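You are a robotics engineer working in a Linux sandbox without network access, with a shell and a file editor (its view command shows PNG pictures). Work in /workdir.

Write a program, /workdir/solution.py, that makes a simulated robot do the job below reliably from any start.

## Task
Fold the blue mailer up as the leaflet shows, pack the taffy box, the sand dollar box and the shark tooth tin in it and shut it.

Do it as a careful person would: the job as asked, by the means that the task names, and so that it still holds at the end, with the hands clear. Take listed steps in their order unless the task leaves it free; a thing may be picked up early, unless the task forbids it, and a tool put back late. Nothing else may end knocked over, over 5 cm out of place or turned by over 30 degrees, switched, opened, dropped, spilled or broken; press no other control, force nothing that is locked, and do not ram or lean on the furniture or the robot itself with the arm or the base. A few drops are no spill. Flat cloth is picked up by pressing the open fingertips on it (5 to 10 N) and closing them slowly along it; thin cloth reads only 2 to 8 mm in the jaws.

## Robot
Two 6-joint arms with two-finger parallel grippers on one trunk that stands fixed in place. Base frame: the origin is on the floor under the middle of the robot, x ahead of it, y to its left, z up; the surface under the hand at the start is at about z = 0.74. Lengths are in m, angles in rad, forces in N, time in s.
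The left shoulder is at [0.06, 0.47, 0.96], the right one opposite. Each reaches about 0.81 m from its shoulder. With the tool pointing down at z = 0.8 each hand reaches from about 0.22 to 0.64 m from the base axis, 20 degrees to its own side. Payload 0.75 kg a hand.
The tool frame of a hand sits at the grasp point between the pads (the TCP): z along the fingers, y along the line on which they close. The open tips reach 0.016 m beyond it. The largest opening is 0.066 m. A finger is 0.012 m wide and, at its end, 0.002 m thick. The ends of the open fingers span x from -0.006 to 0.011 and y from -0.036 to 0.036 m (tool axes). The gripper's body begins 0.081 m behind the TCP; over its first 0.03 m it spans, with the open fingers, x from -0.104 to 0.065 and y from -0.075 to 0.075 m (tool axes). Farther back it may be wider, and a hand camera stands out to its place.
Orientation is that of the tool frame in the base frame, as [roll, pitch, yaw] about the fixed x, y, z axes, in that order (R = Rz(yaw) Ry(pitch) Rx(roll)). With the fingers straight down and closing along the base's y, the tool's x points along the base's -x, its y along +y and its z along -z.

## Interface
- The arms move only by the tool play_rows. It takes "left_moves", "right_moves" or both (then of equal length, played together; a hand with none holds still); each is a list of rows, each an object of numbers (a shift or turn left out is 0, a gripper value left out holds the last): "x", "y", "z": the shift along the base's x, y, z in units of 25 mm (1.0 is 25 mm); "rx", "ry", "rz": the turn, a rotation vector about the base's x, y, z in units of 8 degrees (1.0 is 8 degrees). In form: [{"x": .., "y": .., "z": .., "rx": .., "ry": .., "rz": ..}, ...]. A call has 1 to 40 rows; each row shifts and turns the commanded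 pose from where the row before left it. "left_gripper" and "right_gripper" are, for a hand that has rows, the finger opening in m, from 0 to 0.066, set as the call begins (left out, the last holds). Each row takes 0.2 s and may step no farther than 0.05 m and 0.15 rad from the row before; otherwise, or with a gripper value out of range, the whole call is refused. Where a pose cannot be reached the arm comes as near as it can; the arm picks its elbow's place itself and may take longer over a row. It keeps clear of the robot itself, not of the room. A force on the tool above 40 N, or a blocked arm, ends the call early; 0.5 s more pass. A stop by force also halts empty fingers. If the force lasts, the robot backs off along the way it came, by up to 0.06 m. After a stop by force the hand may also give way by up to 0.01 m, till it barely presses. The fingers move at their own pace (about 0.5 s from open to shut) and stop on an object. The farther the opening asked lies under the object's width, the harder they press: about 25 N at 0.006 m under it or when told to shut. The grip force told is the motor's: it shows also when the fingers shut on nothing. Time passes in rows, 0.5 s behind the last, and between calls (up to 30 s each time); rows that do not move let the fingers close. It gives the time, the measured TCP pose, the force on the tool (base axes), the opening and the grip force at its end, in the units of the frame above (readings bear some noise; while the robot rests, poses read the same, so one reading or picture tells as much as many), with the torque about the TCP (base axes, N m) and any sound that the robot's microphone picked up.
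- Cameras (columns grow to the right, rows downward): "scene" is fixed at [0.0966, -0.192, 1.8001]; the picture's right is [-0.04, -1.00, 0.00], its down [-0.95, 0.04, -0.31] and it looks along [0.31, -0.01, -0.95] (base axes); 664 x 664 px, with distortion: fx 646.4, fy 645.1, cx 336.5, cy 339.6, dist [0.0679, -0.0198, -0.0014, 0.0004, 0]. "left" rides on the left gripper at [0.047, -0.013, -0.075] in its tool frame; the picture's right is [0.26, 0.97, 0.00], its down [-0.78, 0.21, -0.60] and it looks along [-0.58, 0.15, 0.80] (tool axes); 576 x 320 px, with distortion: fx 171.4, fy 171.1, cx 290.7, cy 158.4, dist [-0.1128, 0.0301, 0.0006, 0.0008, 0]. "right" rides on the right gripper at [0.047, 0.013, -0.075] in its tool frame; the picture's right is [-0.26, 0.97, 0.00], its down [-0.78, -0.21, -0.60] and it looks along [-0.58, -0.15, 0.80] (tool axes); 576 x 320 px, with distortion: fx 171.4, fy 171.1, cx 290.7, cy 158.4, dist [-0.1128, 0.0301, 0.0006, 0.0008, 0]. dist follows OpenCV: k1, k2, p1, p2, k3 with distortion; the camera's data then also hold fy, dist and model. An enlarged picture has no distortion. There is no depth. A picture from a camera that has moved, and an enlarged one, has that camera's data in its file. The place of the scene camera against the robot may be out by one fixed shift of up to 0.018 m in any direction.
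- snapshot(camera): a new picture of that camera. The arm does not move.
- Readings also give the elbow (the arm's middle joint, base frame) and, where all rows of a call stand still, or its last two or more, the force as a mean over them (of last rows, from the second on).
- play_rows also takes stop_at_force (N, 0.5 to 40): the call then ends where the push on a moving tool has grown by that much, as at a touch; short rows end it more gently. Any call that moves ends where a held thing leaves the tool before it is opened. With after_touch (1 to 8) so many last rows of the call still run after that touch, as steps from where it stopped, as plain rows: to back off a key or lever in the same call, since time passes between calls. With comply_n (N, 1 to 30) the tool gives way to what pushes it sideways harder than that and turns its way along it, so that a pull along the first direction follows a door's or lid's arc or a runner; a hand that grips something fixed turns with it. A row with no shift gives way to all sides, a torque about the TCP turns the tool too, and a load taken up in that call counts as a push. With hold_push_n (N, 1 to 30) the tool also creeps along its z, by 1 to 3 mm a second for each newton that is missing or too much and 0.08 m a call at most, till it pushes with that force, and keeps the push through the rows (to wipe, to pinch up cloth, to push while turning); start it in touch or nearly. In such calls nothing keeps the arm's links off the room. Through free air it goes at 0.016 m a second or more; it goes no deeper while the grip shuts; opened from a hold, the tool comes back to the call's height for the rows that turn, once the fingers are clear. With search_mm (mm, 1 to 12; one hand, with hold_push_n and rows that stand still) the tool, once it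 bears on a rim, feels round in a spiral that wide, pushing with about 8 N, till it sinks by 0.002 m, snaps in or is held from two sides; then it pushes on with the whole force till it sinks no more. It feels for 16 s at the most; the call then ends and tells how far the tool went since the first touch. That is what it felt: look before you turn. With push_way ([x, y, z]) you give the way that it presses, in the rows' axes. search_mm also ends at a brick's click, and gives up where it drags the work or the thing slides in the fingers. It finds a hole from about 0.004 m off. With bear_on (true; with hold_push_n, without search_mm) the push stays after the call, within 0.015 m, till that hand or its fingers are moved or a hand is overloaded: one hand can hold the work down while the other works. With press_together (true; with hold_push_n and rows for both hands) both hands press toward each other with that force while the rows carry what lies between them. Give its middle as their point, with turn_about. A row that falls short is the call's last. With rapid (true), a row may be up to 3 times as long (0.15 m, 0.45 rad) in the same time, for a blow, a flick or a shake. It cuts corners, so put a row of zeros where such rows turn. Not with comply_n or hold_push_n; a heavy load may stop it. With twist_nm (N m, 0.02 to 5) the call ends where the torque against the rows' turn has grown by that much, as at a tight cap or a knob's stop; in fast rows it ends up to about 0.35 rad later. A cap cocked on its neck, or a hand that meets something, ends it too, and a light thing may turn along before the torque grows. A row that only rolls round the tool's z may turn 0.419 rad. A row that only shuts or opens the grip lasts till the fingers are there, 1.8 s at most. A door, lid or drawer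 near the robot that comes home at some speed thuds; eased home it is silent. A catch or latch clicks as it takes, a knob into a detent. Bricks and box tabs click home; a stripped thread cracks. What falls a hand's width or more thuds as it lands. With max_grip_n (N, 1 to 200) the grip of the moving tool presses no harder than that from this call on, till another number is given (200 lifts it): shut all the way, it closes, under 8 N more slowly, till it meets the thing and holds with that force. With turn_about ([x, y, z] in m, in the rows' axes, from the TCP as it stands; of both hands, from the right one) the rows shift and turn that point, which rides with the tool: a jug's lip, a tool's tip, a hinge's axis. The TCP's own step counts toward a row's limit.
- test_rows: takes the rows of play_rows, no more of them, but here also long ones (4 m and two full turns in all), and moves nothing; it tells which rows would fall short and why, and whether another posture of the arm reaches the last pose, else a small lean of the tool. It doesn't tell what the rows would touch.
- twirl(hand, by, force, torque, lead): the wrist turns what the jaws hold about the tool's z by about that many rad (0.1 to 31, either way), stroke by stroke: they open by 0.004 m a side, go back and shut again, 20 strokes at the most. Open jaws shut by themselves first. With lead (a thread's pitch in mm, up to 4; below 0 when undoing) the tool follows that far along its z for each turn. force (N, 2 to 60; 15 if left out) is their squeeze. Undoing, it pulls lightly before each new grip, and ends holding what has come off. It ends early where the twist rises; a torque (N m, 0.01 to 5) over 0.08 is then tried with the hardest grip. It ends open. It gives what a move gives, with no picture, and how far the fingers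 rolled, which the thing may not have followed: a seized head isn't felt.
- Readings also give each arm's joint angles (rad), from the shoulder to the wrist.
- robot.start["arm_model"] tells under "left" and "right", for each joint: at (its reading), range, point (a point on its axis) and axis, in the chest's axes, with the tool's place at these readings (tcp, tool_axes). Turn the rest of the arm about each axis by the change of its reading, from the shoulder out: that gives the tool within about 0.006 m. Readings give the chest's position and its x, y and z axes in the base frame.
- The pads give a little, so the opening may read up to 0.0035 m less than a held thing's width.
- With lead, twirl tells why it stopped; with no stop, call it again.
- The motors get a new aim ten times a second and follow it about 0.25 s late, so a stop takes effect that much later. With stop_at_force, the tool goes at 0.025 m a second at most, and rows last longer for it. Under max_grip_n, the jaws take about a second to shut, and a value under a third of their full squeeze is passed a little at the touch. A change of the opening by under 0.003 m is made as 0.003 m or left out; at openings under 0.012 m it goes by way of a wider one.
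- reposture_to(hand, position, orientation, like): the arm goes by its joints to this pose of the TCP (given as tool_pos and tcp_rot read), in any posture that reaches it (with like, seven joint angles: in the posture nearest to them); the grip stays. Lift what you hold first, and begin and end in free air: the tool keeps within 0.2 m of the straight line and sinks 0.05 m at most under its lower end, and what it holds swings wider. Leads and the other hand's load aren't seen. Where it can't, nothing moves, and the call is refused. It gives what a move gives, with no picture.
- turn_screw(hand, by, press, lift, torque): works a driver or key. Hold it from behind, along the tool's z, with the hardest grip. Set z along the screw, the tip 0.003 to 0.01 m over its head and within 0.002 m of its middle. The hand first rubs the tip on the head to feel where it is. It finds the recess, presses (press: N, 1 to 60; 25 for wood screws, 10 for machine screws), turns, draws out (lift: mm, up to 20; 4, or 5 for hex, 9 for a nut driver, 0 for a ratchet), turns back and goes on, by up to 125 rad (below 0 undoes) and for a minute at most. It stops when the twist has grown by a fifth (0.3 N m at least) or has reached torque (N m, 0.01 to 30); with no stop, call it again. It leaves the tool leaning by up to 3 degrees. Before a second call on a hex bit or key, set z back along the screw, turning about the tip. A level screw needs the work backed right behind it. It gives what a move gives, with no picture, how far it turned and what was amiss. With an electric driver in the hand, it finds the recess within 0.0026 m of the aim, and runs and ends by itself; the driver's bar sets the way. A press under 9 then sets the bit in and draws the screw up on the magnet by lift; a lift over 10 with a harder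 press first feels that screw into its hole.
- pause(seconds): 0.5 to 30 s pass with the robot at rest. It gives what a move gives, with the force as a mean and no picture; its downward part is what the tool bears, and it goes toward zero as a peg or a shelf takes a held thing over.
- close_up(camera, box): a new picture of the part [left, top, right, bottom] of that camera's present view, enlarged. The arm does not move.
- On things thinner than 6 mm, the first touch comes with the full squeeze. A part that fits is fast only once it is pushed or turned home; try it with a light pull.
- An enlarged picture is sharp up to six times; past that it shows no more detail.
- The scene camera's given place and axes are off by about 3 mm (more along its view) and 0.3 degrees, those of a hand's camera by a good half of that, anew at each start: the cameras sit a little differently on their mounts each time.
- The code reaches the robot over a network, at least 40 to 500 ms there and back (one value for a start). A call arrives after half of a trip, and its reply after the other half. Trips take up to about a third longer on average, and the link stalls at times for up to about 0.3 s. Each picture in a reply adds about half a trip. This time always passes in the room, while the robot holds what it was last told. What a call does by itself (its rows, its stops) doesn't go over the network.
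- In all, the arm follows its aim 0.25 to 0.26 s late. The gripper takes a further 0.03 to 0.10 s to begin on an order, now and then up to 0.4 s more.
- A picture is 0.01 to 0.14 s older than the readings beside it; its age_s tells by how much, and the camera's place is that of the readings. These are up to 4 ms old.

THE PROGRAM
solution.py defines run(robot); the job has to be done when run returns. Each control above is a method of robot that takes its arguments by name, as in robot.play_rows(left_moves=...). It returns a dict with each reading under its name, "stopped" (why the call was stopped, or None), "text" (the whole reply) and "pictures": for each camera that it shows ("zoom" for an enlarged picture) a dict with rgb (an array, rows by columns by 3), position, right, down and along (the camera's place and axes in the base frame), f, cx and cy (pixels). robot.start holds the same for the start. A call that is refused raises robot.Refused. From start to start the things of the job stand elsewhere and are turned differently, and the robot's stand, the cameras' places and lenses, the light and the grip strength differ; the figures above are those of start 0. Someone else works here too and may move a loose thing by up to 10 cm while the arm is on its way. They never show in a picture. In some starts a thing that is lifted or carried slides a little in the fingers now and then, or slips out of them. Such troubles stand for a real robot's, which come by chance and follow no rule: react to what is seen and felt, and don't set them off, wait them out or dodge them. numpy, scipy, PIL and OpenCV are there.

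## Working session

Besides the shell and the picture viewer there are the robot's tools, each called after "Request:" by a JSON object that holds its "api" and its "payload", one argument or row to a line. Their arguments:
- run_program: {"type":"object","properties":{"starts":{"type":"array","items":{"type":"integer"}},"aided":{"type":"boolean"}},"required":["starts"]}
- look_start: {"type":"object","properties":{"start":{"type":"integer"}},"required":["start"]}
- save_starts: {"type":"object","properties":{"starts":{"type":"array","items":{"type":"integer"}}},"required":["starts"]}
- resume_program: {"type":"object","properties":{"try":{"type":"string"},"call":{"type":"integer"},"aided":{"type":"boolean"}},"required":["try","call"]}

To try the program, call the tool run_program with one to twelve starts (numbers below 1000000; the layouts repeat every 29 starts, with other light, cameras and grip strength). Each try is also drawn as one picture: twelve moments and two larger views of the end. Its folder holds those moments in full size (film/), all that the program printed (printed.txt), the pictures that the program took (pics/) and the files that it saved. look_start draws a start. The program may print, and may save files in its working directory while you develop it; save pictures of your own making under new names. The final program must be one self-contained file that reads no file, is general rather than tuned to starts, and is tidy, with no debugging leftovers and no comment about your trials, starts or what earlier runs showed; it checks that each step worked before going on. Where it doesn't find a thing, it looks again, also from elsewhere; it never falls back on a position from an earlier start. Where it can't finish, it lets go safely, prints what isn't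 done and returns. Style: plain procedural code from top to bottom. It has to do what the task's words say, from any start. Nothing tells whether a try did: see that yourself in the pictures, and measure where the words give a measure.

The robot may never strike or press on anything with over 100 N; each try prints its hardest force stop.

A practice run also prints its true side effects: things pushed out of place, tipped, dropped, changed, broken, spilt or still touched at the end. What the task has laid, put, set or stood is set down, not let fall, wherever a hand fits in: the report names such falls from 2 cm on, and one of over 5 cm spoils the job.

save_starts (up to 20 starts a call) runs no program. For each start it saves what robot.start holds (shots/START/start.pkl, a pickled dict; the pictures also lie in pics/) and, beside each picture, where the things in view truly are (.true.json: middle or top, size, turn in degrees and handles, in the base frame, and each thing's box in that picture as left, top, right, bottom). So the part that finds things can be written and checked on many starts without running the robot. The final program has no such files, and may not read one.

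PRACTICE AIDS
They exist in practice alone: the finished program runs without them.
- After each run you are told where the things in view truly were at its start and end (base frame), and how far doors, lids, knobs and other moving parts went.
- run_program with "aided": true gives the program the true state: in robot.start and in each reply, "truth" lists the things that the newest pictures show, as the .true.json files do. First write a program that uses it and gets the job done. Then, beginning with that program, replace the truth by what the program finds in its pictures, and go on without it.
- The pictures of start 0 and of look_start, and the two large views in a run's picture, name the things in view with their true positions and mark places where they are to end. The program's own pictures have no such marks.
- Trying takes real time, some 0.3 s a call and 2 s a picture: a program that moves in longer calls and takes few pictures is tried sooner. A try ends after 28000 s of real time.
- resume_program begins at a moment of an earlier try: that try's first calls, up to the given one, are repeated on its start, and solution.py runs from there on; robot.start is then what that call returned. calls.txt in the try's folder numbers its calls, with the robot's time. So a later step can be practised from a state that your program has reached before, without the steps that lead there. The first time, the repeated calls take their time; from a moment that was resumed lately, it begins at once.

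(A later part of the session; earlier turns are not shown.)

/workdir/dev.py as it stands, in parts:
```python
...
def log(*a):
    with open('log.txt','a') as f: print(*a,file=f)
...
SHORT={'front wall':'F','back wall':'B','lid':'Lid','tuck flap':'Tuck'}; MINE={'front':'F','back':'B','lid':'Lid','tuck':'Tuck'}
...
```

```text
truly, parts that move: blue mailer left back ear turns from 90 (shut) to 0 (open) degrees: 0 at the start, -27.9 to 153.1 on the way, 89.5 at the end; blue mailer back wall turns from 90 (shut) to 0 (open) degrees: -0 at the start, -0 to 146.7 on the way, 91.1 at the end; blue mailer left outer wall turns from 90 (shut) to 0 (open) degrees: -0 at the start, -0 to 90.1 on the way, 89.6 at the end; blue mailer left lid wing turns from 90 (shut) to 0 (open) degrees: 0 at the start, -28.2 to 167.3 on the way, 95.8 at the end; blue mailer lid turns from 90 (shut) to 0 (open) degrees: -0 at the start, -49.1 to 91.5 on the way, 91.5 at the end; blue mailer left wall top turns from 90 (shut) to 0 (open) degrees: -0 at the start, -0.9 to 93.2 on the way, 83 at the end; blue mailer left inner wall turns from 90 (shut) to 0 (open) degrees: -0 at the start, -0 to 110.8 on the way, 96.3 at the end; blue mailer left front ear turns from 90 (shut) to 0 (open) degrees: -0 at the start, -34.4 to 160.2 on the way, 89.4 at the end

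start 15: the program ran to its end; ended at 1121 s after 652 calls; force stops 0; side effects: none; picture: runs/055_start15/film.png
truly, at the start (base frame, m): blue mailer middle [0.354, 0.026, 0.741], turned -38.0 degrees; taffy box middle [0.326, 0.311, 0.748], turned -83.0 degrees; blue mailer inside top [0.356, 0.029, 0.743], turned -38.0 degrees; sand dollar box middle [0.502, -0.181, 0.748], turned -9.0 degrees; shark tooth tin middle [0.64, -0.259, 0.748], turned 79.0 degrees; blue mailer left lid wing middle [0.374, 0.213, 0.741], turned to 0.0 degrees (shut 90.0, open 0.0); blue mailer left back ear middle [0.317, 0.155, 0.741], turned to 0.0 degrees (shut 90.0, open 0.0); blue mailer lid middle [0.451, 0.152, 0.741], turned to -0.0 degrees (shut 90.0, open 0.0); blue mailer back wall middle [0.403, 0.09, 0.741], turned to -0.0 degrees (shut 90.0, open 0.0); blue mailer tuck flap middle [0.497, 0.212, 0.741], turned to -0.0 degrees (shut 90.0, open 0.0); blue mailer left outer wall middle [0.261, 0.098, 0.741], turned to -0.0 degrees (shut 90.0, open 0.0); blue mailer left wall top middle [0.235, 0.118, 0.741], turned to -0.0 degrees (shut 90.0, open 0.0); blue mailer left inner wall middle [0.21, 0.137, 0.741], turned to -0.0 degrees (shut 90.0, open 0.0); blue mailer right lid wing middle [0.529, 0.093, 0.741], turned to 0.0 degrees (shut 90.0, open 0.0); blue mailer right back ear middle [0.487, 0.023, 0.741], turned to 0.0 degrees (shut 90.0, open 0.0); blue mailer left front ear middle [0.22, 0.03, 0.741], turned to -0.0 degrees (shut 90.0, open 0.0)
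truly, at the end (base frame, m): blue mailer right wall top middle [0.388, -0.088, 0.799], turned to 94.9 degrees (shut 90.0, open 0.0); blue mailer left wall top middle [0.394, 0.082, 0.8], turned to 81.6 degrees (shut 90.0, open 0.0); blue mailer right outer wall middle [0.387, -0.091, 0.771], turned to 89.5 degrees (shut 90.0, open 0.0); blue mailer left outer wall middle [0.394, 0.085, 0.771], turned to 89.6 degrees (shut 90.0, open 0.0); blue mailer right inner wall middle [0.388, -0.084, 0.771], turned to 84.3 degrees (shut 90.0, open 0.0); blue mailer left inner wall middle [0.394, 0.078, 0.772], turned to 97.6 degrees (shut 90.0, open 0.0); blue mailer right lid wing middle [0.389, -0.077, 0.776], turned to 98.7 degrees (shut 90.0, open 0.0); blue mailer lid middle [0.391, -0.003, 0.797], turned to 91.5 degrees (shut 90.0, open 0.0); blue mailer back wall middle [0.442, -0.005, 0.771], turned to 91.1 degrees (shut 90.0, open 0.0); blue mailer front wall middle [0.339, -0.001, 0.77], turned to 89.3 degrees (shut 90.0, open 0.0); blue mailer tuck flap middle [0.342, -0.001, 0.769], turned to 88.1 degrees (shut 90.0, open 0.0)
truly, parts that move: blue mailer left lid wing turns from 90 (shut) to 0 (open) degrees: 0 at the start, -27.5 to 170.1 on the way, 97.4 at the end; blue mailer left back ear turns from 90 (shut) to 0 (open) degrees: 0 at the start, -38.8 to 150.4 on the way, 89.4 at the end; blue mailer lid turns from 90 (shut) to 0 (open) degrees: -0 at the start, -50.4 to 91.5 on the way, 91.5 at the end; blue mailer back wall turns from 90 (shut) to 0 (open) degrees: -0 at the start, -0 to 149.5 on the way, 91.1 at the end; blue mailer tuck flap turns from 90 (shut) to 0 (open) degrees: -0 at the start, -0 to 119 on the way, 88.1 at the end; blue mailer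 left outer wall turns from 90 (shut) to 0 (open) degrees: -0 at the start, -0 to 90.3 on the way, 89.6 at the end; blue mailer left wall top turns from 90 (shut) to 0 (open) degrees: -0 at the start, -0.8 to 97.8 on the way, 81.6 at the end; blue mailer left inner wall turns from 90 (shut) to 0 (open) degrees: -0 at the start, -0 to 110.3 on the way, 97.6 at the end
setting the sand dollar box aside: stopped in row 1 (right hand): the held thing left the tool; the commanded pose is now the measured one
packing the sand dollar box: sand dollar box is not in the fingers

start 2: the program ran to its end; ended at 1293 s after 622 calls; force stops 0; side effects: none; picture: runs/055_start2/film.png
truly, at the start (base frame, m): blue mailer middle [0.338, -0.085, 0.741], turned -115.0 degrees; taffy box middle [0.454, 0.247, 0.748], turned -49.0 degrees; blue mailer inside top [0.342, -0.087, 0.743], turned -115.0 degrees; sand dollar box middle [0.36, -0.357, 0.748], turned -151.0 degrees; shark tooth tin middle [0.433, -0.461, 0.748], turned 50.0 degrees; blue mailer left outer wall middle [0.388, 0.021, 0.741], turned to -0.0 degrees (shut 90.0, open 0.0); blue mailer left front ear middle [0.312, 0.046, 0.741], turned to -0.0 degrees (shut 90.0, open 0.0); blue mailer left wall top middle [0.402, 0.051, 0.741], turned to -0.0 degrees (shut 90.0, open 0.0); blue mailer left inner wall middle [0.415, 0.079, 0.741], turned to -0.0 degrees (shut 90.0, open 0.0); blue mailer left back ear middle [0.455, -0.021, 0.741], turned to 0.0 degrees (shut 90.0, open 0.0); blue mailer front wall middle [0.265, -0.051, 0.741], turned to 0.0 degrees (shut 90.0, open 0.0); blue mailer right inner wall middle [0.261, -0.25, 0.741], turned to -0.0 degrees (shut 90.0, open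 0.0); blue mailer right back ear middle [0.364, -0.216, 0.741], turned to 0.0 degrees (shut 90.0, open 0.0); blue mailer back wall middle [0.411, -0.119, 0.741], turned to -0.0 degrees (shut 90.0, open 0.0); blue mailer right lid wing middle [0.441, -0.242, 0.741], turned to 0.0 degrees (shut 90.0, open 0.0); blue mailer right wall top middle [0.275, -0.221, 0.741], turned to -0.0 degrees (shut 90.0, open 0.0)
truly, at the end (base frame, m): blue mailer middle [0.394, -0.017, 0.742], turned -92.0 degrees; blue mailer right wall top middle [0.391, -0.102, 0.799], turned to 94.9 degrees (shut 90.0, open 0.0); blue mailer left wall top middle [0.397, 0.068, 0.799], turned to 94.7 degrees (shut 90.0, open 0.0); blue mailer right outer wall middle [0.391, -0.106, 0.771], turned to 89.5 degrees (shut 90.0, open 0.0); blue mailer right inner wall middle [0.392, -0.098, 0.771], turned to 84.3 degrees (shut 90.0, open 0.0); blue mailer right lid wing middle [0.393, -0.091, 0.776], turned to 99.9 degrees (shut 90.0, open 0.0); blue mailer right front ear middle [0.362, -0.101, 0.769], turned to 89.4 degrees (shut 90.0, open 0.0); blue mailer left outer wall middle [0.397, 0.071, 0.771], turned to 89.5 degrees (shut 90.0, open 0.0); blue mailer left inner wall middle [0.397, 0.064, 0.771], turned to 84.6 degrees (shut 90.0, open 0.0); blue mailer left lid wing middle [0.398, 0.058, 0.776], turned to 96.2 degrees (shut 90.0, open 0.0); blue mailer lid middle [0.395, -0.017, 0.797], turned to 91.5 degrees (shut 90.0, open 0.0); blue mailer back wall middle [0.445, -0.019, 0.771], turned to 91.1 degrees (shut 90.0, open 0.0); blue mailer tuck flap middle [0.346, -0.015, 0.769], turned to 88.1 degrees (shut 90.0, open 0.0); blue mailer front wall middle [0.342, -0.015, 0.77], turned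 to 89.3 degrees (shut 90.0, open 0.0); leaflet middle [0.669, -0.461, 0.873], turned -93.0 degrees
truly, parts that move: blue mailer left outer wall turns from 90 (shut) to 0 (open) degrees: -0 at the start, -0 to 90.3 on the way, 89.5 at the end; blue mailer left front ear turns from 90 (shut) to 0 (open) degrees: -0 at the start, -28.6 to 158.8 on the way, 89.4 at the end; blue mailer left wall top turns from 90 (shut) to 0 (open) degrees: -0 at the start, -0.8 to 97.8 on the way, 94.7 at the end; blue mailer left inner wall turns from 90 (shut) to 0 (open) degrees: -0 at the start, -0.1 to 110 on the way, 84.6 at the end; blue mailer left back ear turns from 90 (shut) to 0 (open) degrees: 0 at the start, -35.5 to 153.1 on the way, 89.5 at the end; blue mailer front wall turns from 90 (shut) to 0 (open) degrees: 0 at the start, 0 to 147.1 on the way, 89.3 at the end; blue mailer right inner wall turns from 90 (shut) to 0 (open) degrees: -0 at the start, -0 to 110.8 on the way, 84.3 at the end; blue mailer right back ear turns from 90 (shut) to 0 (open) degrees: 0 at the start, -35.5 to 152.1 on the way, 89.5 at the end

start 3: the program ran to its end; ended at 1066 s after 617 calls; force stops 0; side effects: none; picture: runs/055_start3/film.png
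truly, at the start (base frame, m): blue mailer middle [0.395, 0.098, 0.741], turned -62.0 degrees; taffy box middle [0.527, 0.357, 0.748], turned -113.0 degrees; blue mailer inside top [0.399, 0.1, 0.743], turned -62.0 degrees; sand dollar box middle [0.529, -0.196, 0.748], turned 26.0 degrees; shark tooth tin middle [0.426, -0.177, 0.748], turned -113.0 degrees; blue mailer left back ear middle [0.415, 0.23, 0.741], turned to 0.0 degrees (shut 90.0, open 0.0); blue mailer left lid wing middle [0.491, 0.259, 0.741], turned to 0.0 degrees (shut 90.0, open 0.0); blue mailer left wall top middle [0.326, 0.231, 0.741], turned to -0.0 degrees (shut 90.0, open 0.0); blue mailer left inner wall middle [0.311, 0.259, 0.741], turned to -0.0 degrees (shut 90.0, open 0.0); blue mailer left outer wall middle [0.341, 0.202, 0.741], turned to -0.0 degrees (shut 90.0, open 0.0); blue mailer lid middle [0.536, 0.172, 0.741], turned to -0.0 degrees (shut 90.0, open 0.0); blue mailer back wall middle [0.467, 0.136, 0.741], turned to -0.0 degrees (shut 90.0, open 0.0); blue mailer right front ear middle [0.375, -0.033, 0.741], turned to -0.0 degrees (shut 90.0, open 0.0); blue mailer tuck flap middle [0.603, 0.207, 0.741], turned to -0.0 degrees (shut 90.0, open 0.0); blue mailer right wall top middle [0.465, -0.034, 0.741], turned to -0.0 degrees (shut 90.0, open 0.0); blue mailer right outer wall middle [0.45, -0.006, 0.741], turned to -0.0 degrees (shut 90.0, open 0.0)
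truly, at the end (base frame, m): blue mailer left wall top middle [0.398, 0.087, 0.8], turned to 84.9 degrees (shut 90.0, open 0.0); blue mailer right wall top middle [0.396, -0.084, 0.799], turned to 95.0 degrees (shut 90.0, open 0.0); blue mailer left outer wall middle [0.398, 0.09, 0.771], turned to 89.5 degrees (shut 90.0, open 0.0); blue mailer right outer wall middle [0.396, -0.087, 0.771], turned to 89.5 degrees (shut 90.0, open 0.0); blue mailer right lid wing middle [0.398, -0.072, 0.776], turned to 99.2 degrees (shut 90.0, open 0.0); blue mailer lid middle [0.398, 0.001, 0.797], turned to 91.5 degrees (shut 90.0, open 0.0); blue mailer front wall middle [0.345, 0.002, 0.77], turned to 89.3 degrees (shut 90.0, open 0.0); blue mailer tuck flap middle [0.348, 0.002, 0.769], turned to 88.1 degrees (shut 90.0, open 0.0); blue mailer back wall middle [0.448, 0.001, 0.771], turned to 91.1 degrees (shut 90.0, open 0.0); leaflet middle [0.796, -0.319, 0.873], turned -93.0 degrees
truly, parts that move: blue mailer left back ear turns from 90 (shut) to 0 (open) degrees: 0 at the start, -28.6 to 152.9 on the way, 89.4 at the end; blue mailer left lid wing turns from 90 (shut) to 0 (open) degrees: 0 at the start, -23.7 to 167.2 on the way, 95.7 at the end; blue mailer left wall top turns from 90 (shut) to 0 (open) degrees: -0 at the start, -0.8 to 97 on the way, 84.9 at the end; blue mailer left inner wall turns from 90 (shut) to 0 (open) degrees: -0 at the start, -0 to 110.6 on the way, 94.4 at the end; blue mailer left outer wall turns from 90 (shut) to 0 (open) degrees: -0 at the start, -0 to 90.3 on the way, 89.5 at the end; blue mailer lid turns from 90 (shut) to 0 (open) degrees: -0 at the start, -49.1 to 91.5 on the way, 91.5 at the end; blue mailer back wall turns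 from 90 (shut) to 0 (open) degrees: -0 at the start, -0 to 147.2 on the way, 91.1 at the end; blue mailer right front ear turns from 90 (shut) to 0 (open) degrees: -0 at the start, -38.5 to 159.3 on the way, 89.4 at the end

start 5: the program ran to its end; ended at 1012 s after 629 calls; force stops 0; side effects: none; picture: runs/055_start5/film.png
truly, at the start (base frame, m): blue mailer middle [0.347, 0.17, 0.741], turned -59.0 degrees; taffy box middle [0.558, 0.411, 0.748], turned -7.0 degrees; blue mailer inside top [0.351, 0.172, 0.743], turned -59.0 degrees; sand dollar box middle [0.571, -0.111, 0.748], turned 136.0 degrees; shark tooth tin middle [0.551, 0.046, 0.748], turned 118.0 degrees; blue mailer right front ear middle [0.335, 0.037, 0.741], turned to -0.0 degrees (shut 90.0, open 0.0); blue mailer right inner wall middle [0.441, 0.015, 0.741], turned to -0.0 degrees (shut 90.0, open 0.0); blue mailer right wall top middle [0.425, 0.042, 0.741], turned to -0.0 degrees (shut 90.0, open 0.0); blue mailer right outer wall middle [0.408, 0.069, 0.741], turned to -0.0 degrees (shut 90.0, open 0.0); blue mailer left back ear middle [0.359, 0.303, 0.741], turned to 0.0 degrees (shut 90.0, open 0.0); blue mailer left outer wall middle [0.286, 0.27, 0.741], turned to -0.0 degrees (shut 90.0, open 0.0); blue mailer left lid wing middle [0.433, 0.336, 0.741], turned to 0.0 degrees (shut 90.0, open 0.0); blue mailer front wall middle [0.279, 0.128, 0.741], turned to 0.0 degrees (shut 90.0, open 0.0); blue mailer left wall top middle [0.27, 0.298, 0.741], turned to -0.0 degrees (shut 90.0, open 0.0); blue mailer back wall middle [0.416, 0.212, 0.741], turned to -0.0 degrees (shut 90.0, open 0.0); blue mailer left inner wall middle [0.253, 0.325, 0.741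], turned to -0.0 degrees (shut 90.0, open 0.0)
truly, at the end (base frame, m): blue mailer left wall top middle [0.392, 0.087, 0.8], turned to 86.7 degrees (shut 90.0, open 0.0); blue mailer right wall top middle [0.391, -0.084, 0.799], turned to 94.6 degrees (shut 90.0, open 0.0); blue mailer left outer wall middle [0.392, 0.09, 0.771], turned to 89.5 degrees (shut 90.0, open 0.0); blue mailer left inner wall middle [0.392, 0.083, 0.772], turned to 92.6 degrees (shut 90.0, open 0.0); blue mailer left lid wing middle [0.393, 0.076, 0.776], turned to 97.1 degrees (shut 90.0, open 0.0); blue mailer right outer wall middle [0.391, -0.087, 0.771], turned to 89.5 degrees (shut 90.0, open 0.0); blue mailer right inner wall middle [0.391, -0.08, 0.771], turned to 84.7 degrees (shut 90.0, open 0.0); blue mailer right lid wing middle [0.392, -0.072, 0.776], turned to 98.8 degrees (shut 90.0, open 0.0); blue mailer lid middle [0.392, 0.001, 0.797], turned to 91.5 degrees (shut 90.0, open 0.0); blue mailer front wall middle [0.34, 0.002, 0.77], turned to 89.3 degrees (shut 90.0, open 0.0); blue mailer tuck flap middle [0.343, 0.002, 0.769], turned to 88.1 degrees (shut 90.0, open 0.0); blue mailer back wall middle [0.443, 0.001, 0.771], turned to 91.1 degrees (shut 90.0, open 0.0); leaflet middle [0.803, -0.267, 0.873], turned -91.0 degrees
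truly, parts that move: blue mailer right front ear turns from 90 (shut) to 0 (open) degrees: -0 at the start, -41.2 to 160.6 on the way, 89.4 at the end; blue mailer right inner wall turns from 90 (shut) to 0 (open) degrees: -0 at the start, -0.1 to 110.9 on the way, 84.7 at the end; blue mailer right wall top turns from 90 (shut) to 0 (open) degrees: -0 at the start, -0.9 to 98.2 on the way, 94.6 at the end; blue mailer right outer wall turns from 90 (shut) to 0 (open) degrees: -0 at the start, -0 to 90.2 on the way, 89.5 at the end; blue mailer left back ear turns from 90 (shut) to 0 (open) degrees: 0 at the start, -40.2 to 157.3 on the way, 89.5 at the end; blue mailer left outer wall turns from 90 (shut) to 0 (open) degrees: -0 at the start, -0 to 90.3 on the way, 89.5 at the end; blue mailer left lid wing turns from 90 (shut) to 0 (open) degrees: 0 at the start, -26.2 to 170.2 on the way, 97.1 at the end; blue mailer front wall turns from 90 (shut) to 0 (open) degrees: 0 at the start, 0 to 150.1 on the way, 89.3 at the end
packing the sand dollar box: sand dollar box is not in the fingers

start 10: the program ran to its end; ended at 968 s after 605 calls; force stops 0; side effects: none; picture: runs/055_start10/film.png
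truly, at the start (base frame, m): blue mailer middle [0.298, -0.113, 0.741], turned -60.0 degrees; taffy box middle [0.403, 0.186, 0.748], turned -172.0 degrees; blue mailer inside top [0.302, -0.111, 0.743], turned -60.0 degrees; sand dollar box middle [0.494, -0.347, 0.748], turned -33.0 degrees; shark tooth tin middle [0.314, -0.375, 0.748], turned 69.0 degrees; blue mailer left back ear middle [0.313, 0.02, 0.741], turned to 0.0 degrees (shut 90.0, open 0.0); blue mailer left outer wall middle [0.24, -0.011, 0.741], turned to -0.0 degrees (shut 90.0, open 0.0); blue mailer left wall top middle [0.223, 0.017, 0.741], turned to -0.0 degrees (shut 90.0, open 0.0); blue mailer back wall middle [0.368, -0.072, 0.741], turned to -0.0 degrees (shut 90.0, open 0.0); blue mailer left inner wall middle [0.208, 0.045, 0.741], turned to -0.0 degrees (shut 90.0, open 0.0); blue mailer left front ear middle [0.176, -0.059, 0.741], turned to -0.0 degrees (shut 90.0, open 0.0); blue mailer left lid wing middle [0.388, 0.052, 0.741], turned to 0.0 degrees (shut 90.0, open 0.0); blue mailer front wall middle [0.229, -0.153, 0.741], turned to 0.0 degrees (shut 90.0, open 0.0); blue mailer lid middle [0.436, -0.033, 0.741], turned to -0.0 degrees (shut 90.0, open 0.0); blue mailer right back ear middle [0.42, -0.166, 0.741], turned to 0.0 degrees (shut 90.0, open 0.0); blue mailer right outer wall middle [0.357, -0.214, 0.741], turned to -0.0 degrees (shut 90.0, open 0.0)
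truly, at the end (base frame, m): blue mailer middle [0.39, -0.006, 0.742], turned -92.0 degrees; blue mailer left wall top middle [0.393, 0.08, 0.8], turned to 83.2 degrees (shut 90.0, open 0.0); blue mailer right wall top middle [0.388, -0.091, 0.799], turned to 94.9 degrees (shut 90.0, open 0.0); blue mailer left outer wall middle [0.393, 0.083, 0.771], turned to 89.6 degrees (shut 90.0, open 0.0); blue mailer right outer wall middle [0.388, -0.094, 0.771], turned to 89.5 degrees (shut 90.0, open 0.0); blue mailer left inner wall middle [0.393, 0.076, 0.772], turned to 96.1 degrees (shut 90.0, open 0.0); blue mailer left lid wing middle [0.394, 0.07, 0.776], turned to 94.3 degrees (shut 90.0, open 0.0); blue mailer right inner wall middle [0.388, -0.087, 0.771], turned to 84.3 degrees (shut 90.0, open 0.0); blue mailer right lid wing middle [0.389, -0.079, 0.776], turned to 99.1 degrees (shut 90.0, open 0.0); blue mailer right front ear middle [0.359, -0.09, 0.769], turned to 89.4 degrees (shut 90.0, open 0.0); blue mailer lid middle [0.391, -0.006, 0.797], turned to 91.5 degrees (shut 90.0, open 0.0); blue mailer back wall middle [0.441, -0.007, 0.771], turned to 91.1 degrees (shut 90.0, open 0.0); blue mailer front wall middle [0.339, -0.004, 0.77], turned to 89.3 degrees (shut 90.0, open 0.0); blue mailer tuck flap middle [0.342, -0.004, 0.769], turned to 88.1 degrees (shut 90.0, open 0.0); leaflet middle [0.679, -0.426, 0.873], turned -90.0 degrees
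truly, parts that move: blue mailer left back ear turns from 90 (shut) to 0 (open) degrees: 0 at the start, -28.9 to 150.2 on the way, 89.5 at the end; blue mailer left outer wall turns from 90 (shut) to 0 (open) degrees: -0 at the start, -0 to 90.3 on the way, 89.6 at the end; blue mailer left wall top turns from 90 (shut) to 0 (open) degrees: -0 at the start, -0 to 93 on the way, 83.2 at the end; blue mailer back wall turns from 90 (shut) to 0 (open) degrees: -0 at the start, -0 to 147.3 on the way, 91.1 at the end; blue mailer left inner wall turns from 90 (shut) to 0 (open) degrees: -0 at the start, -0 to 109.7 on the way, 96.1 at the end; blue mailer left front ear turns from 90 (shut) to 0 (open) degrees: -0 at the start, -29.2 to 156.2 on the way, 89.4 at the end; blue mailer left lid wing turns from 90 (shut) to 0 (open) degrees: 0 at the start, -27.2 to 165.8 on the way, 94.3 at the end; blue mailer front wall turns from 90 (shut) to 0 (open) degrees: 0 at the start, 0 to 147.3 on the way, 89.3 at the end

start 18: the program ran to its end; ended at 1265 s after 716 calls; force stops 0; side effects: none; picture: runs/055_start18/film.png
truly, at the start (base frame, m): blue mailer middle [0.316, -0.068, 0.741], turned -102.0 degrees; taffy box middle [0.525, 0.178, 0.748], turned 147.0 degrees; blue mailer inside top [0.32, -0.069, 0.743], turned -102.0 degrees; sand dollar box middle [0.64, -0.143, 0.748], turned 126.0 degrees; shark tooth tin middle [0.401, -0.276, 0.748], turned 128.0 degrees; blue mailer left wall top middle [0.348, 0.078, 0.741], turned to -0.0 degrees (shut 90.0, open 0.0); blue mailer right lid wing middle [0.451, -0.198, 0.741], turned to 0.0 degrees (shut 90.0, open 0.0); blue mailer left outer wall middle [0.341, 0.047, 0.741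], turned to -0.0 degrees (shut 90.0, open 0.0); blue mailer left inner wall middle [0.354, 0.109, 0.741], turned to -0.0 degrees (shut 90.0, open 0.0); blue mailer right back ear middle [0.37, -0.19, 0.741], turned to 0.0 degrees (shut 90.0, open 0.0); blue mailer left front ear middle [0.261, 0.054, 0.741], turned to -0.0 degrees (shut 90.0, open 0.0); blue mailer left back ear middle [0.416, 0.02, 0.741], turned to 0.0 degrees (shut 90.0, open 0.0); blue mailer right inner wall middle [0.277, -0.245, 0.741], turned to -0.0 degrees (shut 90.0, open 0.0); blue mailer right wall top middle [0.284, -0.215, 0.741], turned to -0.0 degrees (shut 90.0, open 0.0); blue mailer right outer wall middle [0.29, -0.183, 0.741], turned to -0.0 degrees (shut 90.0, open 0.0); blue mailer front wall middle [0.237, -0.051, 0.741], turned to 0.0 degrees (shut 90.0, open 0.0)
truly, at the end (base frame, m): blue mailer middle [0.403, 0.005, 0.742], turned -90.0 degrees; blue mailer left wall top middle [0.403, 0.09, 0.799], turned to 90.8 degrees (shut 90.0, open 0.0); blue mailer right wall top middle [0.403, -0.08, 0.799], turned to 94.9 degrees (shut 90.0, open 0.0); blue mailer left outer wall middle [0.403, 0.094, 0.771], turned to 89.5 degrees (shut 90.0, open 0.0); blue mailer right outer wall middle [0.403, -0.083, 0.771], turned to 89.5 degrees (shut 90.0, open 0.0); blue mailer left inner wall middle [0.403, 0.086, 0.771], turned to 88.5 degrees (shut 90.0, open 0.0); blue mailer left lid wing middle [0.404, 0.08, 0.776], turned to 94.6 degrees (shut 90.0, open 0.0); blue mailer right front ear middle [0.374, -0.08, 0.769], turned to 89.4 degrees (shut 90.0, open 0.0); blue mailer right inner wall middle [0.403, -0.076, 0.771], turned to 84.3 degrees (shut 90.0, open 0.0); blue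 mailer right lid wing middle [0.404, -0.069, 0.776], turned to 99.0 degrees (shut 90.0, open 0.0); blue mailer lid middle [0.404, 0.005, 0.797], turned to 91.5 degrees (shut 90.0, open 0.0); blue mailer front wall middle [0.351, 0.005, 0.77], turned to 89.3 degrees (shut 90.0, open 0.0); blue mailer tuck flap middle [0.354, 0.005, 0.769], turned to 88.1 degrees (shut 90.0, open 0.0); blue mailer back wall middle [0.454, 0.005, 0.771], turned to 91.1 degrees (shut 90.0, open 0.0); leaflet middle [0.736, -0.474, 0.873], turned -95.0 degrees
truly, parts that move: blue mailer left wall top turns from 90 (shut) to 0 (open) degrees: -0 at the start, -0 to 98.2 on the way, 90.8 at the end; blue mailer right lid wing turns from 90 (shut) to 0 (open) degrees: 0 at the start, 0 to 172 on the way, 99 at the end; blue mailer left outer wall turns from 90 (shut) to 0 (open) degrees: -0 at the start, -0 to 90.4 on the way, 89.5 at the end; blue mailer left inner wall turns from 90 (shut) to 0 (open) degrees: -0 at the start, -0 to 110.7 on the way, 88.5 at the end; blue mailer right back ear turns from 90 (shut) to 0 (open) degrees: 0 at the start, -40.3 to 154.3 on the way, 89.5 at the end; blue mailer left front ear turns from 90 (shut) to 0 (open) degrees: -0 at the start, -32.7 to 159.6 on the way, 89.4 at the end; blue mailer left back ear turns from 90 (shut) to 0 (open) degrees: 0 at the start, -40.3 to 153.3 on the way, 89.4 at the end; blue mailer right inner wall turns from 90 (shut) to 0 (open) degrees: -0 at the start, -0.1 to 110.1 on the way, 84.3 at the end
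packing the taffy box: stopped in row 1 (left hand): the held thing left the tool; the commanded pose is now the measured one

start 25: the program crashed; ended at 178 s after 129 calls; force stops 0; side effects: shore mailer left back ear is still touched; picture: runs/055_start25/film.png
truly, at the start (base frame, m): blue mailer middle [0.274, 0.008, 0.741], turned -80.0 degrees; taffy box middle [0.453, 0.275, 0.748], turned -115.0 degrees; blue mailer inside top [0.278, 0.009, 0.743], turned -80.0 degrees; sand dollar box middle [0.388, -0.289, 0.748], turned 31.0 degrees; shark tooth tin middle [0.29, -0.278, 0.748], turned -130.0 degrees; blue mailer left outer wall middle [0.253, 0.123, 0.741], turned to -0.0 degrees (shut 90.0, open 0.0); blue mailer back wall middle [0.353, 0.023, 0.741], turned to -0.0 degrees (shut 90.0, open 0.0); blue mailer left back ear middle [0.332, 0.128, 0.741], turned to 0.0 degrees (shut 90.0, open 0.0); blue mailer left wall top middle [0.247, 0.155, 0.741], turned to -0.0 degrees (shut 90.0, open 0.0); blue mailer front wall middle [0.195, -0.007, 0.741], turned to 0.0 degrees (shut 90.0, open 0.0); blue mailer left front ear middle [0.177, 0.099, 0.741], turned to -0.0 degrees (shut 90.0, open 0.0); blue mailer left inner wall middle [0.241, 0.186, 0.741], turned to -0.0 degrees (shut 90.0, open 0.0); blue mailer right inner wall middle [0.307, -0.17, 0.741], turned to -0.0 degrees (shut 90.0, open 0.0); blue mailer left lid wing middle [0.413, 0.133, 0.741], turned to 0.0 degrees (shut 90.0, open 0.0); blue mailer lid middle [0.431, 0.037, 0.741], turned to -0.0 degrees (shut 90.0, open 0.0); blue mailer right wall top middle [0.301, -0.139, 0.741], turned to -0.0 degrees (shut 90.0, open 0.0)
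truly, at the end (base frame, m): blue mailer middle [0.274, 0.008, 0.742], turned -79.0 degrees; taffy box middle [0.381, 0.456, 0.748], turned -1.0 degrees; blue mailer inside top [0.278, 0.009, 0.743], turned -79.0 degrees; sand dollar box middle [0.465, -0.443, 0.748], turned 90.0 degrees; shark tooth tin middle [0.369, -0.433, 0.748], turned -175.0 degrees; blue mailer left back ear middle [0.332, 0.129, 0.741], turned to -0.0 degrees (shut 90.0, open 0.0); blue mailer right front ear middle [0.216, -0.112, 0.742], turned to 0.0 degrees (shut 90.0, open 0.0); blue mailer left lid wing middle [0.413, 0.134, 0.742], turned to 0.0 degrees (shut 90.0, open 0.0); blue mailer left outer wall middle [0.252, 0.124, 0.742], turned to 0.0 degrees (shut 90.0, open 0.0); blue mailer right outer wall middle [0.295, -0.107, 0.742], turned to 0.0 degrees (shut 90.0, open 0.0); blue mailer left wall top middle [0.246, 0.156, 0.742], turned to -0.0 degrees (shut 90.0, open 0.0); blue mailer right wall top middle [0.301, -0.139, 0.742], turned to -0.0 degrees (shut 90.0, open 0.0); blue mailer back wall middle [0.353, 0.023, 0.741], turned to 0.0 degrees (shut 90.0, open 0.0); blue mailer front wall middle [0.195, -0.006, 0.742], turned to -0.0 degrees (shut 90.0, open 0.0); blue mailer left inner wall middle [0.241, 0.187, 0.742], turned to -0.0 degrees (shut 90.0, open 0.0); blue mailer right inner wall middle [0.307, -0.17, 0.742], turned to -0.0 degrees (shut 90.0, open 0.0)
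truly, parts that move: blue mailer left outer wall turns from 90 (shut) to 0 (open) degrees: -0 at the start, -0 to -0 on the way, 0 at the end; blue mailer back wall turns from 90 (shut) to 0 (open) degrees: -0 at the start, -0 to -0 on the way, 0 at the end; blue mailer left back ear turns from 90 (shut) to 0 (open) degrees: 0 at the start, 0 to 0 on the way, -0 at the end; blue mailer left wall top turns from 90 (shut) to 0 (open) degrees: -0 at the start, -0 to -0 on the way, -0 at the end; blue mailer front wall turns from 90 (shut) to 0 (open) degrees: 0 at the start, 0 to 0 on the way, -0 at the end; blue mailer left front ear turns from 90 (shut) to 0 (open) degrees: -0 at the start, -0 to -0 on the way, -0 at the end; blue mailer left inner wall turns from 90 (shut) to 0 (open) degrees: -0 at the start, -0 to -0 on the way, -0 at the end; blue mailer right inner wall turns from 90 (shut) to 0 (open) degrees: -0 at the start, -0 to -0 on the way, -0 at the end
Traceback (most recent call last):
  File "solution.py", line 1569, in run
    try: _run(robot)
         ~~~~^^^^^^^
  File "solution.py", line 1548, in run
    insist("laying the blank out", withdraw, look, lay_out)
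    ~~~~~~^^^^^^^^^^^^^^^^^^^^^^^^^^^^^^^^^^^^^^^^^^^^^^^^^
  File "solution.py", line 1522, in insist
    if [step() for step in steps][-1]:
        ~~~~^^
  File "solution.py", line 1084, in lay_out
    slide_blank((np.array([0.36, 0.03, TABLE]), about("z", 50 * np.sign(turn)) @ S["box"][1]))
    ~~~~~~~~~~~^^^^^^^^^^^^^^^^^^^^^^^^^^^^^^^^^^^^^^^^^^^^^^^^^^^^^^^^^^^^^^^^^^^^^^^^^^^^^^^
  File "solution.py", line 1069, in slide_blank
    move({hand: [(p + miss[hand], R, push)] for hand, (p, R, push) in now.items()}, step=0.006)
                                                      ^^^^^^^^^^^^
ValueError: not enough values to unpack (expected 3, got 2)
```

```bash
cd /workdir && cat > dg.py <<'EOF'
# digest of run logs: dg.py runs/055*
import sys,re,numpy as np
for r in sys.argv[1:]:
    print('==',r); step=''; ins=[]
    for l in open(r+'/log.txt'):
        l=l.rstrip()
        if l.startswith('STEP'): step=l[5:]; continue
        why=''
        if re.search('UPSET|NOT DONE|SHORT|FAIL|GIVE|thud|NOT FOUND',l): why='!'
        m=re.search(r'd \[([^\]]*)\] F \[([^\]]*)\] w\d+ box\((\S+) (\S+) y(\S+)\) (t\d+)?',l)
        if m and 'slid' not in l:
            d,F=[np.array(x.split(),float) for x in m.groups()[:2]]
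            if np.linalg.norm(F)>33: why+='F'
            if np.linalg.norm(d)>13 and 'eased' not in l: why+='d'
            if m[6] and int(m[6][1:])>2: why+='t'
            if (np.hypot(float(m[3]),float(m[4]))>9 or abs(float(m[5]))>4) and not re.search('tuck15|  off',l): why+='b'
        m=re.search(r'(\w+) \w+ inside (\S+) .* at \[([^\]]*)\] yaw (\S+) tilt (\S+)',l)
        if m: ins.append('%s %s [%s] y%s t%s'%(m[1][:2],m[2],' '.join(m[3].replace('.','').split()),m[4],m[5]))
        if l.startswith('END'): ins.append(l)
        if why: print('  ',why,step[-14:],'|',re.sub(r'\s+',' ',l)[:150])
    print('   ',' | '.join(ins))
EOF
python3 dg.py runs/055_*
```

```text
== runs/055_start10
    ta 2.98 [1 -2 11] y1 t0 | do 1.53 [-30 -2 27] y0 t0 | to 2.99 [31 -1 27] y-33 t0 | END 91.5 88.1
== runs/055_start12
    ta 2.00 [-2 -2 11] y0 t0 | do 1.30 [-30 -3 27] y0 t0 | to 2.00 [26 -4 27] y-29 t0 | END 91.5 88.1
== runs/055_start15
   ! llar box aside | UPSET setting the sand dollar box aside stopped in row 1 (right hand): the held thing left the tool; the commanded pose is now the measured one
   ! and dollar box | UPSET packing the sand dollar box sand dollar box is not in the fingers
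    ta 2.36 [-1 -3 11] y0 t0 | do 0.00 [311 192 8] y-7 t0 | do 1.69 [-29 -3 27] y0 t0 | to 2.95 [31 -4 27] y34 t0 | END 91.5 88.1
== runs/055_start18
   !  the left side | NOT DONE folding the left side
   d  the left side |  edge l tip [-194 -28 3] d [14 -6 3] F [-5 -6 2] w66 box(-1 -2 y1) lT=78
   !  the left side |  LOOK 34 FAIL err(-1.0 -0.9 y0.7) moved 1 mis 0.0206 660 lO=90(+1) lI=15(-86)
   b the right side |  hard r tip [79 4 27] d [-6 4 10] F [-1 1 0] w8 box(-9 3 y1) t1 rI=102 rT=78
   !  the taffy box | UPSET packing the taffy box stopped in row 1 (left hand): the held thing left the tool; the commanded pose is now the measured one
    ta 0.00 [-456 -41 8] y0 t0 | ta 2.96 [-3 -3 11] y-1 t0 | do 2.23 [-32 -4 27] y1 t0 | to 3.00 [29 -4 27] y8 t0 | END 91.5 88.1
== runs/055_start2
   F the right wing |  hold l tip [ 19 -10 5] d [-1 -2 2] F [16 9 29] w0 box(1 1 y-1) Lid=-27 lI=84 lT=95
    ta 2.90 [-3 -4 11] y0 t0 | do 2.12 [-29 -3 27] y0 t0 | to 3.00 [26 -5 27] y35 t0 | END 91.5 88.1
== runs/055_start21
   ! ooth tin aside | UPSET setting the shark tooth tin aside shark tooth tin is not in the fingers
   !  the blank out |  SHORT call 154 right row 1 (row 1: the arm would meet the robot's body; short by 0.007 m and 0.0 rad)
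    ta 2.94 [-2 -4 11] y-1 t0 | do 1.82 [-33 -1 27] y0 t0 | to 2.85 [25 -2 27] y33 t0 | END 91.5 88.1
== runs/055_start24
    ta 2.86 [1 -1 11] y-1 t0 | do 1.10 [-31 -4 27] y0 t0 | to 3.00 [24 -2 27] y-25 t0 | END 91.5 88.0
== runs/055_start25
   !  the blank out |  SHORT call 126 right row 8 (row 8: the arm would meet the robot's body; short by 0.011 m and 0.017 rad)
   !  the blank out |  SHORT call 127 right row 3 (row 3: the arm would meet the robot's body; short by 0.013 m and 0.0 rad)
   !  the blank out |  SHORT call 128 right row 1 (row 1: the arm would meet the robot's body; short by 0.017 m and 0.017 rad)
   !  the blank out |  SHORT call 129 right row 1 (row 1: the arm would meet the robot's body; short by 0.012 m and 0.017 rad)
    
== runs/055_start3
    ta 1.98 [-2 -2 11] y0 t0 | do 0.85 [-30 -1 27] y1 t0 | to 2.00 [30 -0 27] y23 t0 | END 91.5 88.1
== runs/055_start5
   ! and dollar box | UPSET packing the sand dollar box sand dollar box is not in the fingers
    ta 2.89 [-0 -1 11] y-1 t0 | do 0.00 [399 -69 8] y1 t0 | do 1.04 [-29 -1 27] y0 t0 | to 3.00 [31 -3 27] y29 t0 | END 91.5 88.1
```

```bash
cd /workdir && ls && cat B && wc -l core.py dev.py see.py find.py act.py start.py items.py fold.py lid.py main.py tail.py && cat core.py
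```

```text
B
L
V
__pycache__
act.py
core.py
dev.py
dg.py
dry.py
find.py
fit0.py
fold.py
geo.py
items.py
kin.py
lay.py
lib0.py
lid.py
m0.png
m1.png
main.py
mk
mont.py
old
pics
rect.png
rect.py
runs
see.py
shots
solution.py
start.py
start0
t1.py
t10.py
t11.py
t12.py
t13.py
t14.py
t15.py
t2.py
t3.py
t4.py
t5.py
t6.py
t7.py
t8.py
t9.py
tail.py
#!/bin/bash
cd /workdir; ./mk core.py dev.py see.py find.py act.py start.py items.py fold.py lid.py main.py tail.py "$@"
  215 core.py
   82 dev.py
  313 see.py
   59 find.py
  106 act.py
   66 start.py
  196 items.py
  311 fold.py
  146 lid.py
   70 main.py
    7 tail.py
 1571 total
import cv2
import numpy as np
from scipy.ndimage import map_coordinates
from scipy.spatial import ConvexHull
from scipy.spatial.transform import Rotation

S = {}
SIDE = {"left": 1, "right": -1}
OTHER = {"left": "right", "right": "left"}
TABLE = 0.74
OPEN = 0.066
UP = np.array([0, 0, 1.0])
DOWN = np.diag([-1.0, 1.0, -1.0])
UPPER, BEND = np.hypot(0.0596, 0.3), np.arctan2(0.0596, 0.3)
LINKS = np.array([[0, 0, 0], [0.0596, 0, 0.3], [0, 0, 0.2], [0, 0, 0.1], [0, 0, 0.105], [0, 0, 0.095]])
STIFFNESS = np.array([90.0, 265, 227, 40, 80, 30])
NO_PUSH = np.zeros(3)


class Upset(Exception):
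    """A step has gone wrong and may be tried again."""


class GiveUp(Exception):
    """A step can't be done."""


def rot(v):
    return cv2.Rodrigues(np.array(v, float))[0]


def rotvec(R):
    return Rotation.from_matrix(R).as_rotvec()


def about(axis, degrees):
    return rot(np.eye(3)["xyz".index(axis)] * np.radians(degrees))


def unit(v):
    return np.array(v, float) / np.linalg.norm(v)


def aim(z, x):
    """Tool axes with the fingers along z and the camera's side toward x."""
    z = unit(z)
    x = unit(np.array(x, float) - z * np.dot(x, z))
    return np.array([x, np.cross(z, x), z]).T


def shoulder(hand):
    return np.array([0.06, 0.47 * SIDE[hand], 0.96])


def links(hand, q):
    """Places of the joints and of the TCP, and the tool's axes."""
    points, R = [shoulder(hand)], np.eye(3)
    for axis, angle, link in zip((2, 1, 1, 2, 1, 2), q, LINKS):
        R = R @ rot(np.eye(3)[axis] * angle)
        points.append(points[-1] + R @ link)
    return np.array(points), R


def forward(hand, q):
    points, R = links(hand, q)
    return points[-1], R


def inverse(hand, p, R, near=None):
    wrist = p - 0.2 * R[:, 2] - shoulder(hand)
    d = min(np.linalg.norm(wrist), UPPER + 0.2999)
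    q1 = np.arctan2(wrist[1], wrist[0])
    lean = np.arctan2(np.hypot(wrist[0], wrist[1]), wrist[2])
    q2 = lean - np.arccos((UPPER ** 2 + d * d - 0.09) / (2 * UPPER * d)) - BEND
    q3 = lean + np.arccos((0.09 + d * d - UPPER ** 2) / (0.6 * d)) - q2
    M = (rot([0, 0, q1]) @ rot([0, q2 + q3, 0])).T @ R
    q = np.array([q1, q2, q3, np.arctan2(M[1, 2], M[0, 2]), np.arccos(np.clip(M[2, 2], -1, 1)),
                  np.arctan2(M[2, 1], -M[2, 0])])
    if near is None:
        return q
    both = [q, q + [0, 0, 0, np.pi, -2 * q[4], np.pi]]
    for c in both:
        c[[3, 5]] = near[[3, 5]] + (c[[3, 5]] - near[[3, 5]] + np.pi) % (2 * np.pi) - np.pi
    return min(both, key=lambda c: np.abs(c - near).sum())


def true_pose(hand, q, error=None):
    """Where the tool truly is at these joint readings; error: joint offsets, base shift and turn."""
    e = S["error"][hand] if error is None else error
    p, R = forward(hand, q + e[:6])
    Q = rot(e[9:12])
    return shoulder(hand) + e[6:9] + Q @ (p - shoulder(hand)), Q @ R


def joints_for(hand, p, R, near=None):
    e = S["error"][hand]
    Q = rot(e[9:12]).T
    return inverse(hand, shoulder(hand) + Q @ (p - shoulder(hand) - e[6:9]), Q @ R, near) - e[:6]


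def read_pose(hand):
    reply = S["reply"]
    return np.array(reply[hand + "_tool_pos"]), Rotation.from_euler("xyz", reply[hand + "_tcp_rot"]).as_matrix()


def read_joints(hand):
    q = np.array(S["reply"][hand + "_joint angles"])[[0, 1, 3, 4, 5, 6]]
    q[[0, 3, 5]] *= -SIDE[hand]
    return inverse(hand, *read_pose(hand), near=q)


def where(hand):
    return true_pose(hand, read_joints(hand))


def lag(hand, q, way):
    """How far the joints rest from their command: sag, and friction against the way they last moved."""
    points = links(hand, q)[0]
    reach = np.linalg.norm(points[4, :2] - points[0, :2])
    load = 0.45 + 1.45 * reach
    sag = np.array([0, 0.94 * load, 0.38, 0, 0, 0])
    friction = np.array([0.10, 0.70 * load, 0.42, 0.18, 0.22, 0.16])
    return np.radians(sag - friction * way)


def give(hand, q, push):
    """How far the soft joints have to be commanded beyond q for the fingertips to push with that force."""
    points, R = links(hand, q)
    across = [-np.sin(q[0]), np.cos(q[0]), 0]
    forearm = unit(points[4] - points[3])
    axes = np.array([[0, 0, 1], across, across, forearm, R @ [np.sin(q[5]), np.cos(q[5]), 0], R[:, 2]])
    return np.cross(axes, points[-1] + 0.016 * R[:, 2] - points[:-1]) @ push / STIFFNESS


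def between(a, b, t):
    """A way point is a place, axes and, if given, the force that the fingertips exert there."""
    a, b = (*a, NO_PUSH), (*b, NO_PUSH)
    return a[0] + t * (b[0] - a[0]), rot(t * rotvec(b[1] @ a[1].T)) @ a[1], a[2] + t * (b[2] - a[2])


def rows_for(paths, step, turn):
    """Rows that take the hands' true poses through their way points, and the state after each row."""
    rows = {hand: [] for hand in paths}
    states = {hand: [] for hand in paths}
    now = {hand: S["arm"][hand] for hand in paths}
    for i in range(max(len(path) for path in paths.values())):
        ends = {hand: (now[hand]["goal"], path[min(i, len(path) - 1)]) for hand, path in paths.items()}
        n = max(max(np.linalg.norm(b[0] - a[0]) / step, np.linalg.norm(rotvec(b[1] @ a[1].T)) / turn)
                for a, b in ends.values())
        n = max(1, int(np.ceil(n - 1e-6)))
        for k in range(1, n + 1):
            for hand, (a, b) in ends.items():
                old, goal = now[hand], between(a, b, k / n)
                q = joints_for(hand, *goal[:2], near=old["q"])
                q = q + give(hand, q, goal[2])
                ahead = q - old["trail"]
                way = np.clip(old["way"] + 0.75 * ahead / np.radians(0.12), -1, 1)
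                command = forward(hand, q - lag(hand, q, way))
                shift, spin = command[0] - old["command"][0], rotvec(command[1] @ old["command"][1].T)
                over = max(1, np.linalg.norm(shift) / 0.0495, np.linalg.norm(spin) / 0.148)
                shift, spin = shift / over, spin / over
                command = (old["command"][0] + shift, rot(spin) @ old["command"][1])
                now[hand] = {"goal": goal, "q": q, "trail": q - 0.25 * ahead, "way": way, "command": command}
                states[hand].append(now[hand])
                values = np.r_[shift / 0.025, np.degrees(spin) / 8]
                rows[hand].append(dict(zip(("x", "y", "z", "rx", "ry", "rz"), map(float, values))))
    return rows, states


def order(control, **args):
    S["reply"] = getattr(S["robot"], control)(**args)
    S["heard"] += [line for line in S["reply"]["text"].splitlines() if line.startswith("heard")]
    return S["reply"]


def move(paths, step=0.03, turn=0.11, grip=None, **options):
    """Play way points (true poses in the base frame)."""
    rows, states = rows_for(paths, step, turn)
    count = len(next(iter(rows.values())))
    for first in range(0, count, 40):
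        args = {hand + "_moves": rows[hand][first:first + 40] for hand in paths}
        args.update({hand + "_gripper": float(width) for hand, width in (grip or {}).items()})
        reply = order("play_rows", **args, **options)
        if reply["stopped"] or any("out of reach" in key for key in reply):
            for hand in SIDE if reply["stopped"] else paths:
                rest_here(hand, read_pose(hand))
                S["adrift"].add(hand)
            if reply["stopped"]:
                raise Upset(reply["stopped"])
            return
        for hand in paths:
            state = states[hand][first:first + 40][-1]
            S["arm"][hand] = dict(state, trail=state["q"])


def rest_here(hand, command):
    q = read_joints(hand)
    S["arm"][hand] = {"goal": where(hand), "q": q, "trail": q, "way": np.zeros(6), "command": command}


def trim(*hands):
    """In free air: let the next move start from where the joints have come to rest."""
    for hand in hands:
        S["arm"][hand] = dict(S["arm"][hand], trail=read_joints(hand))


def swing(hand, p, R):
    """Go by the joints, which also makes the commanded pose known."""
    q = joints_for(hand, p, R)
    p, R = forward(hand, q)
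    like = q * [-SIDE[hand], 1, 1, -SIDE[hand], 1, -SIDE[hand]]
    order("reposture_to", hand=hand, position=p.tolist(), like=np.insert(like, 2, 0).tolist(),
          orientation=Rotation.from_matrix(R).as_euler("xyz").tolist())
    rest_here(hand, read_pose(hand) if S["reply"]["stopped"] else (p, R))
    S["adrift"].discard(hand)
```

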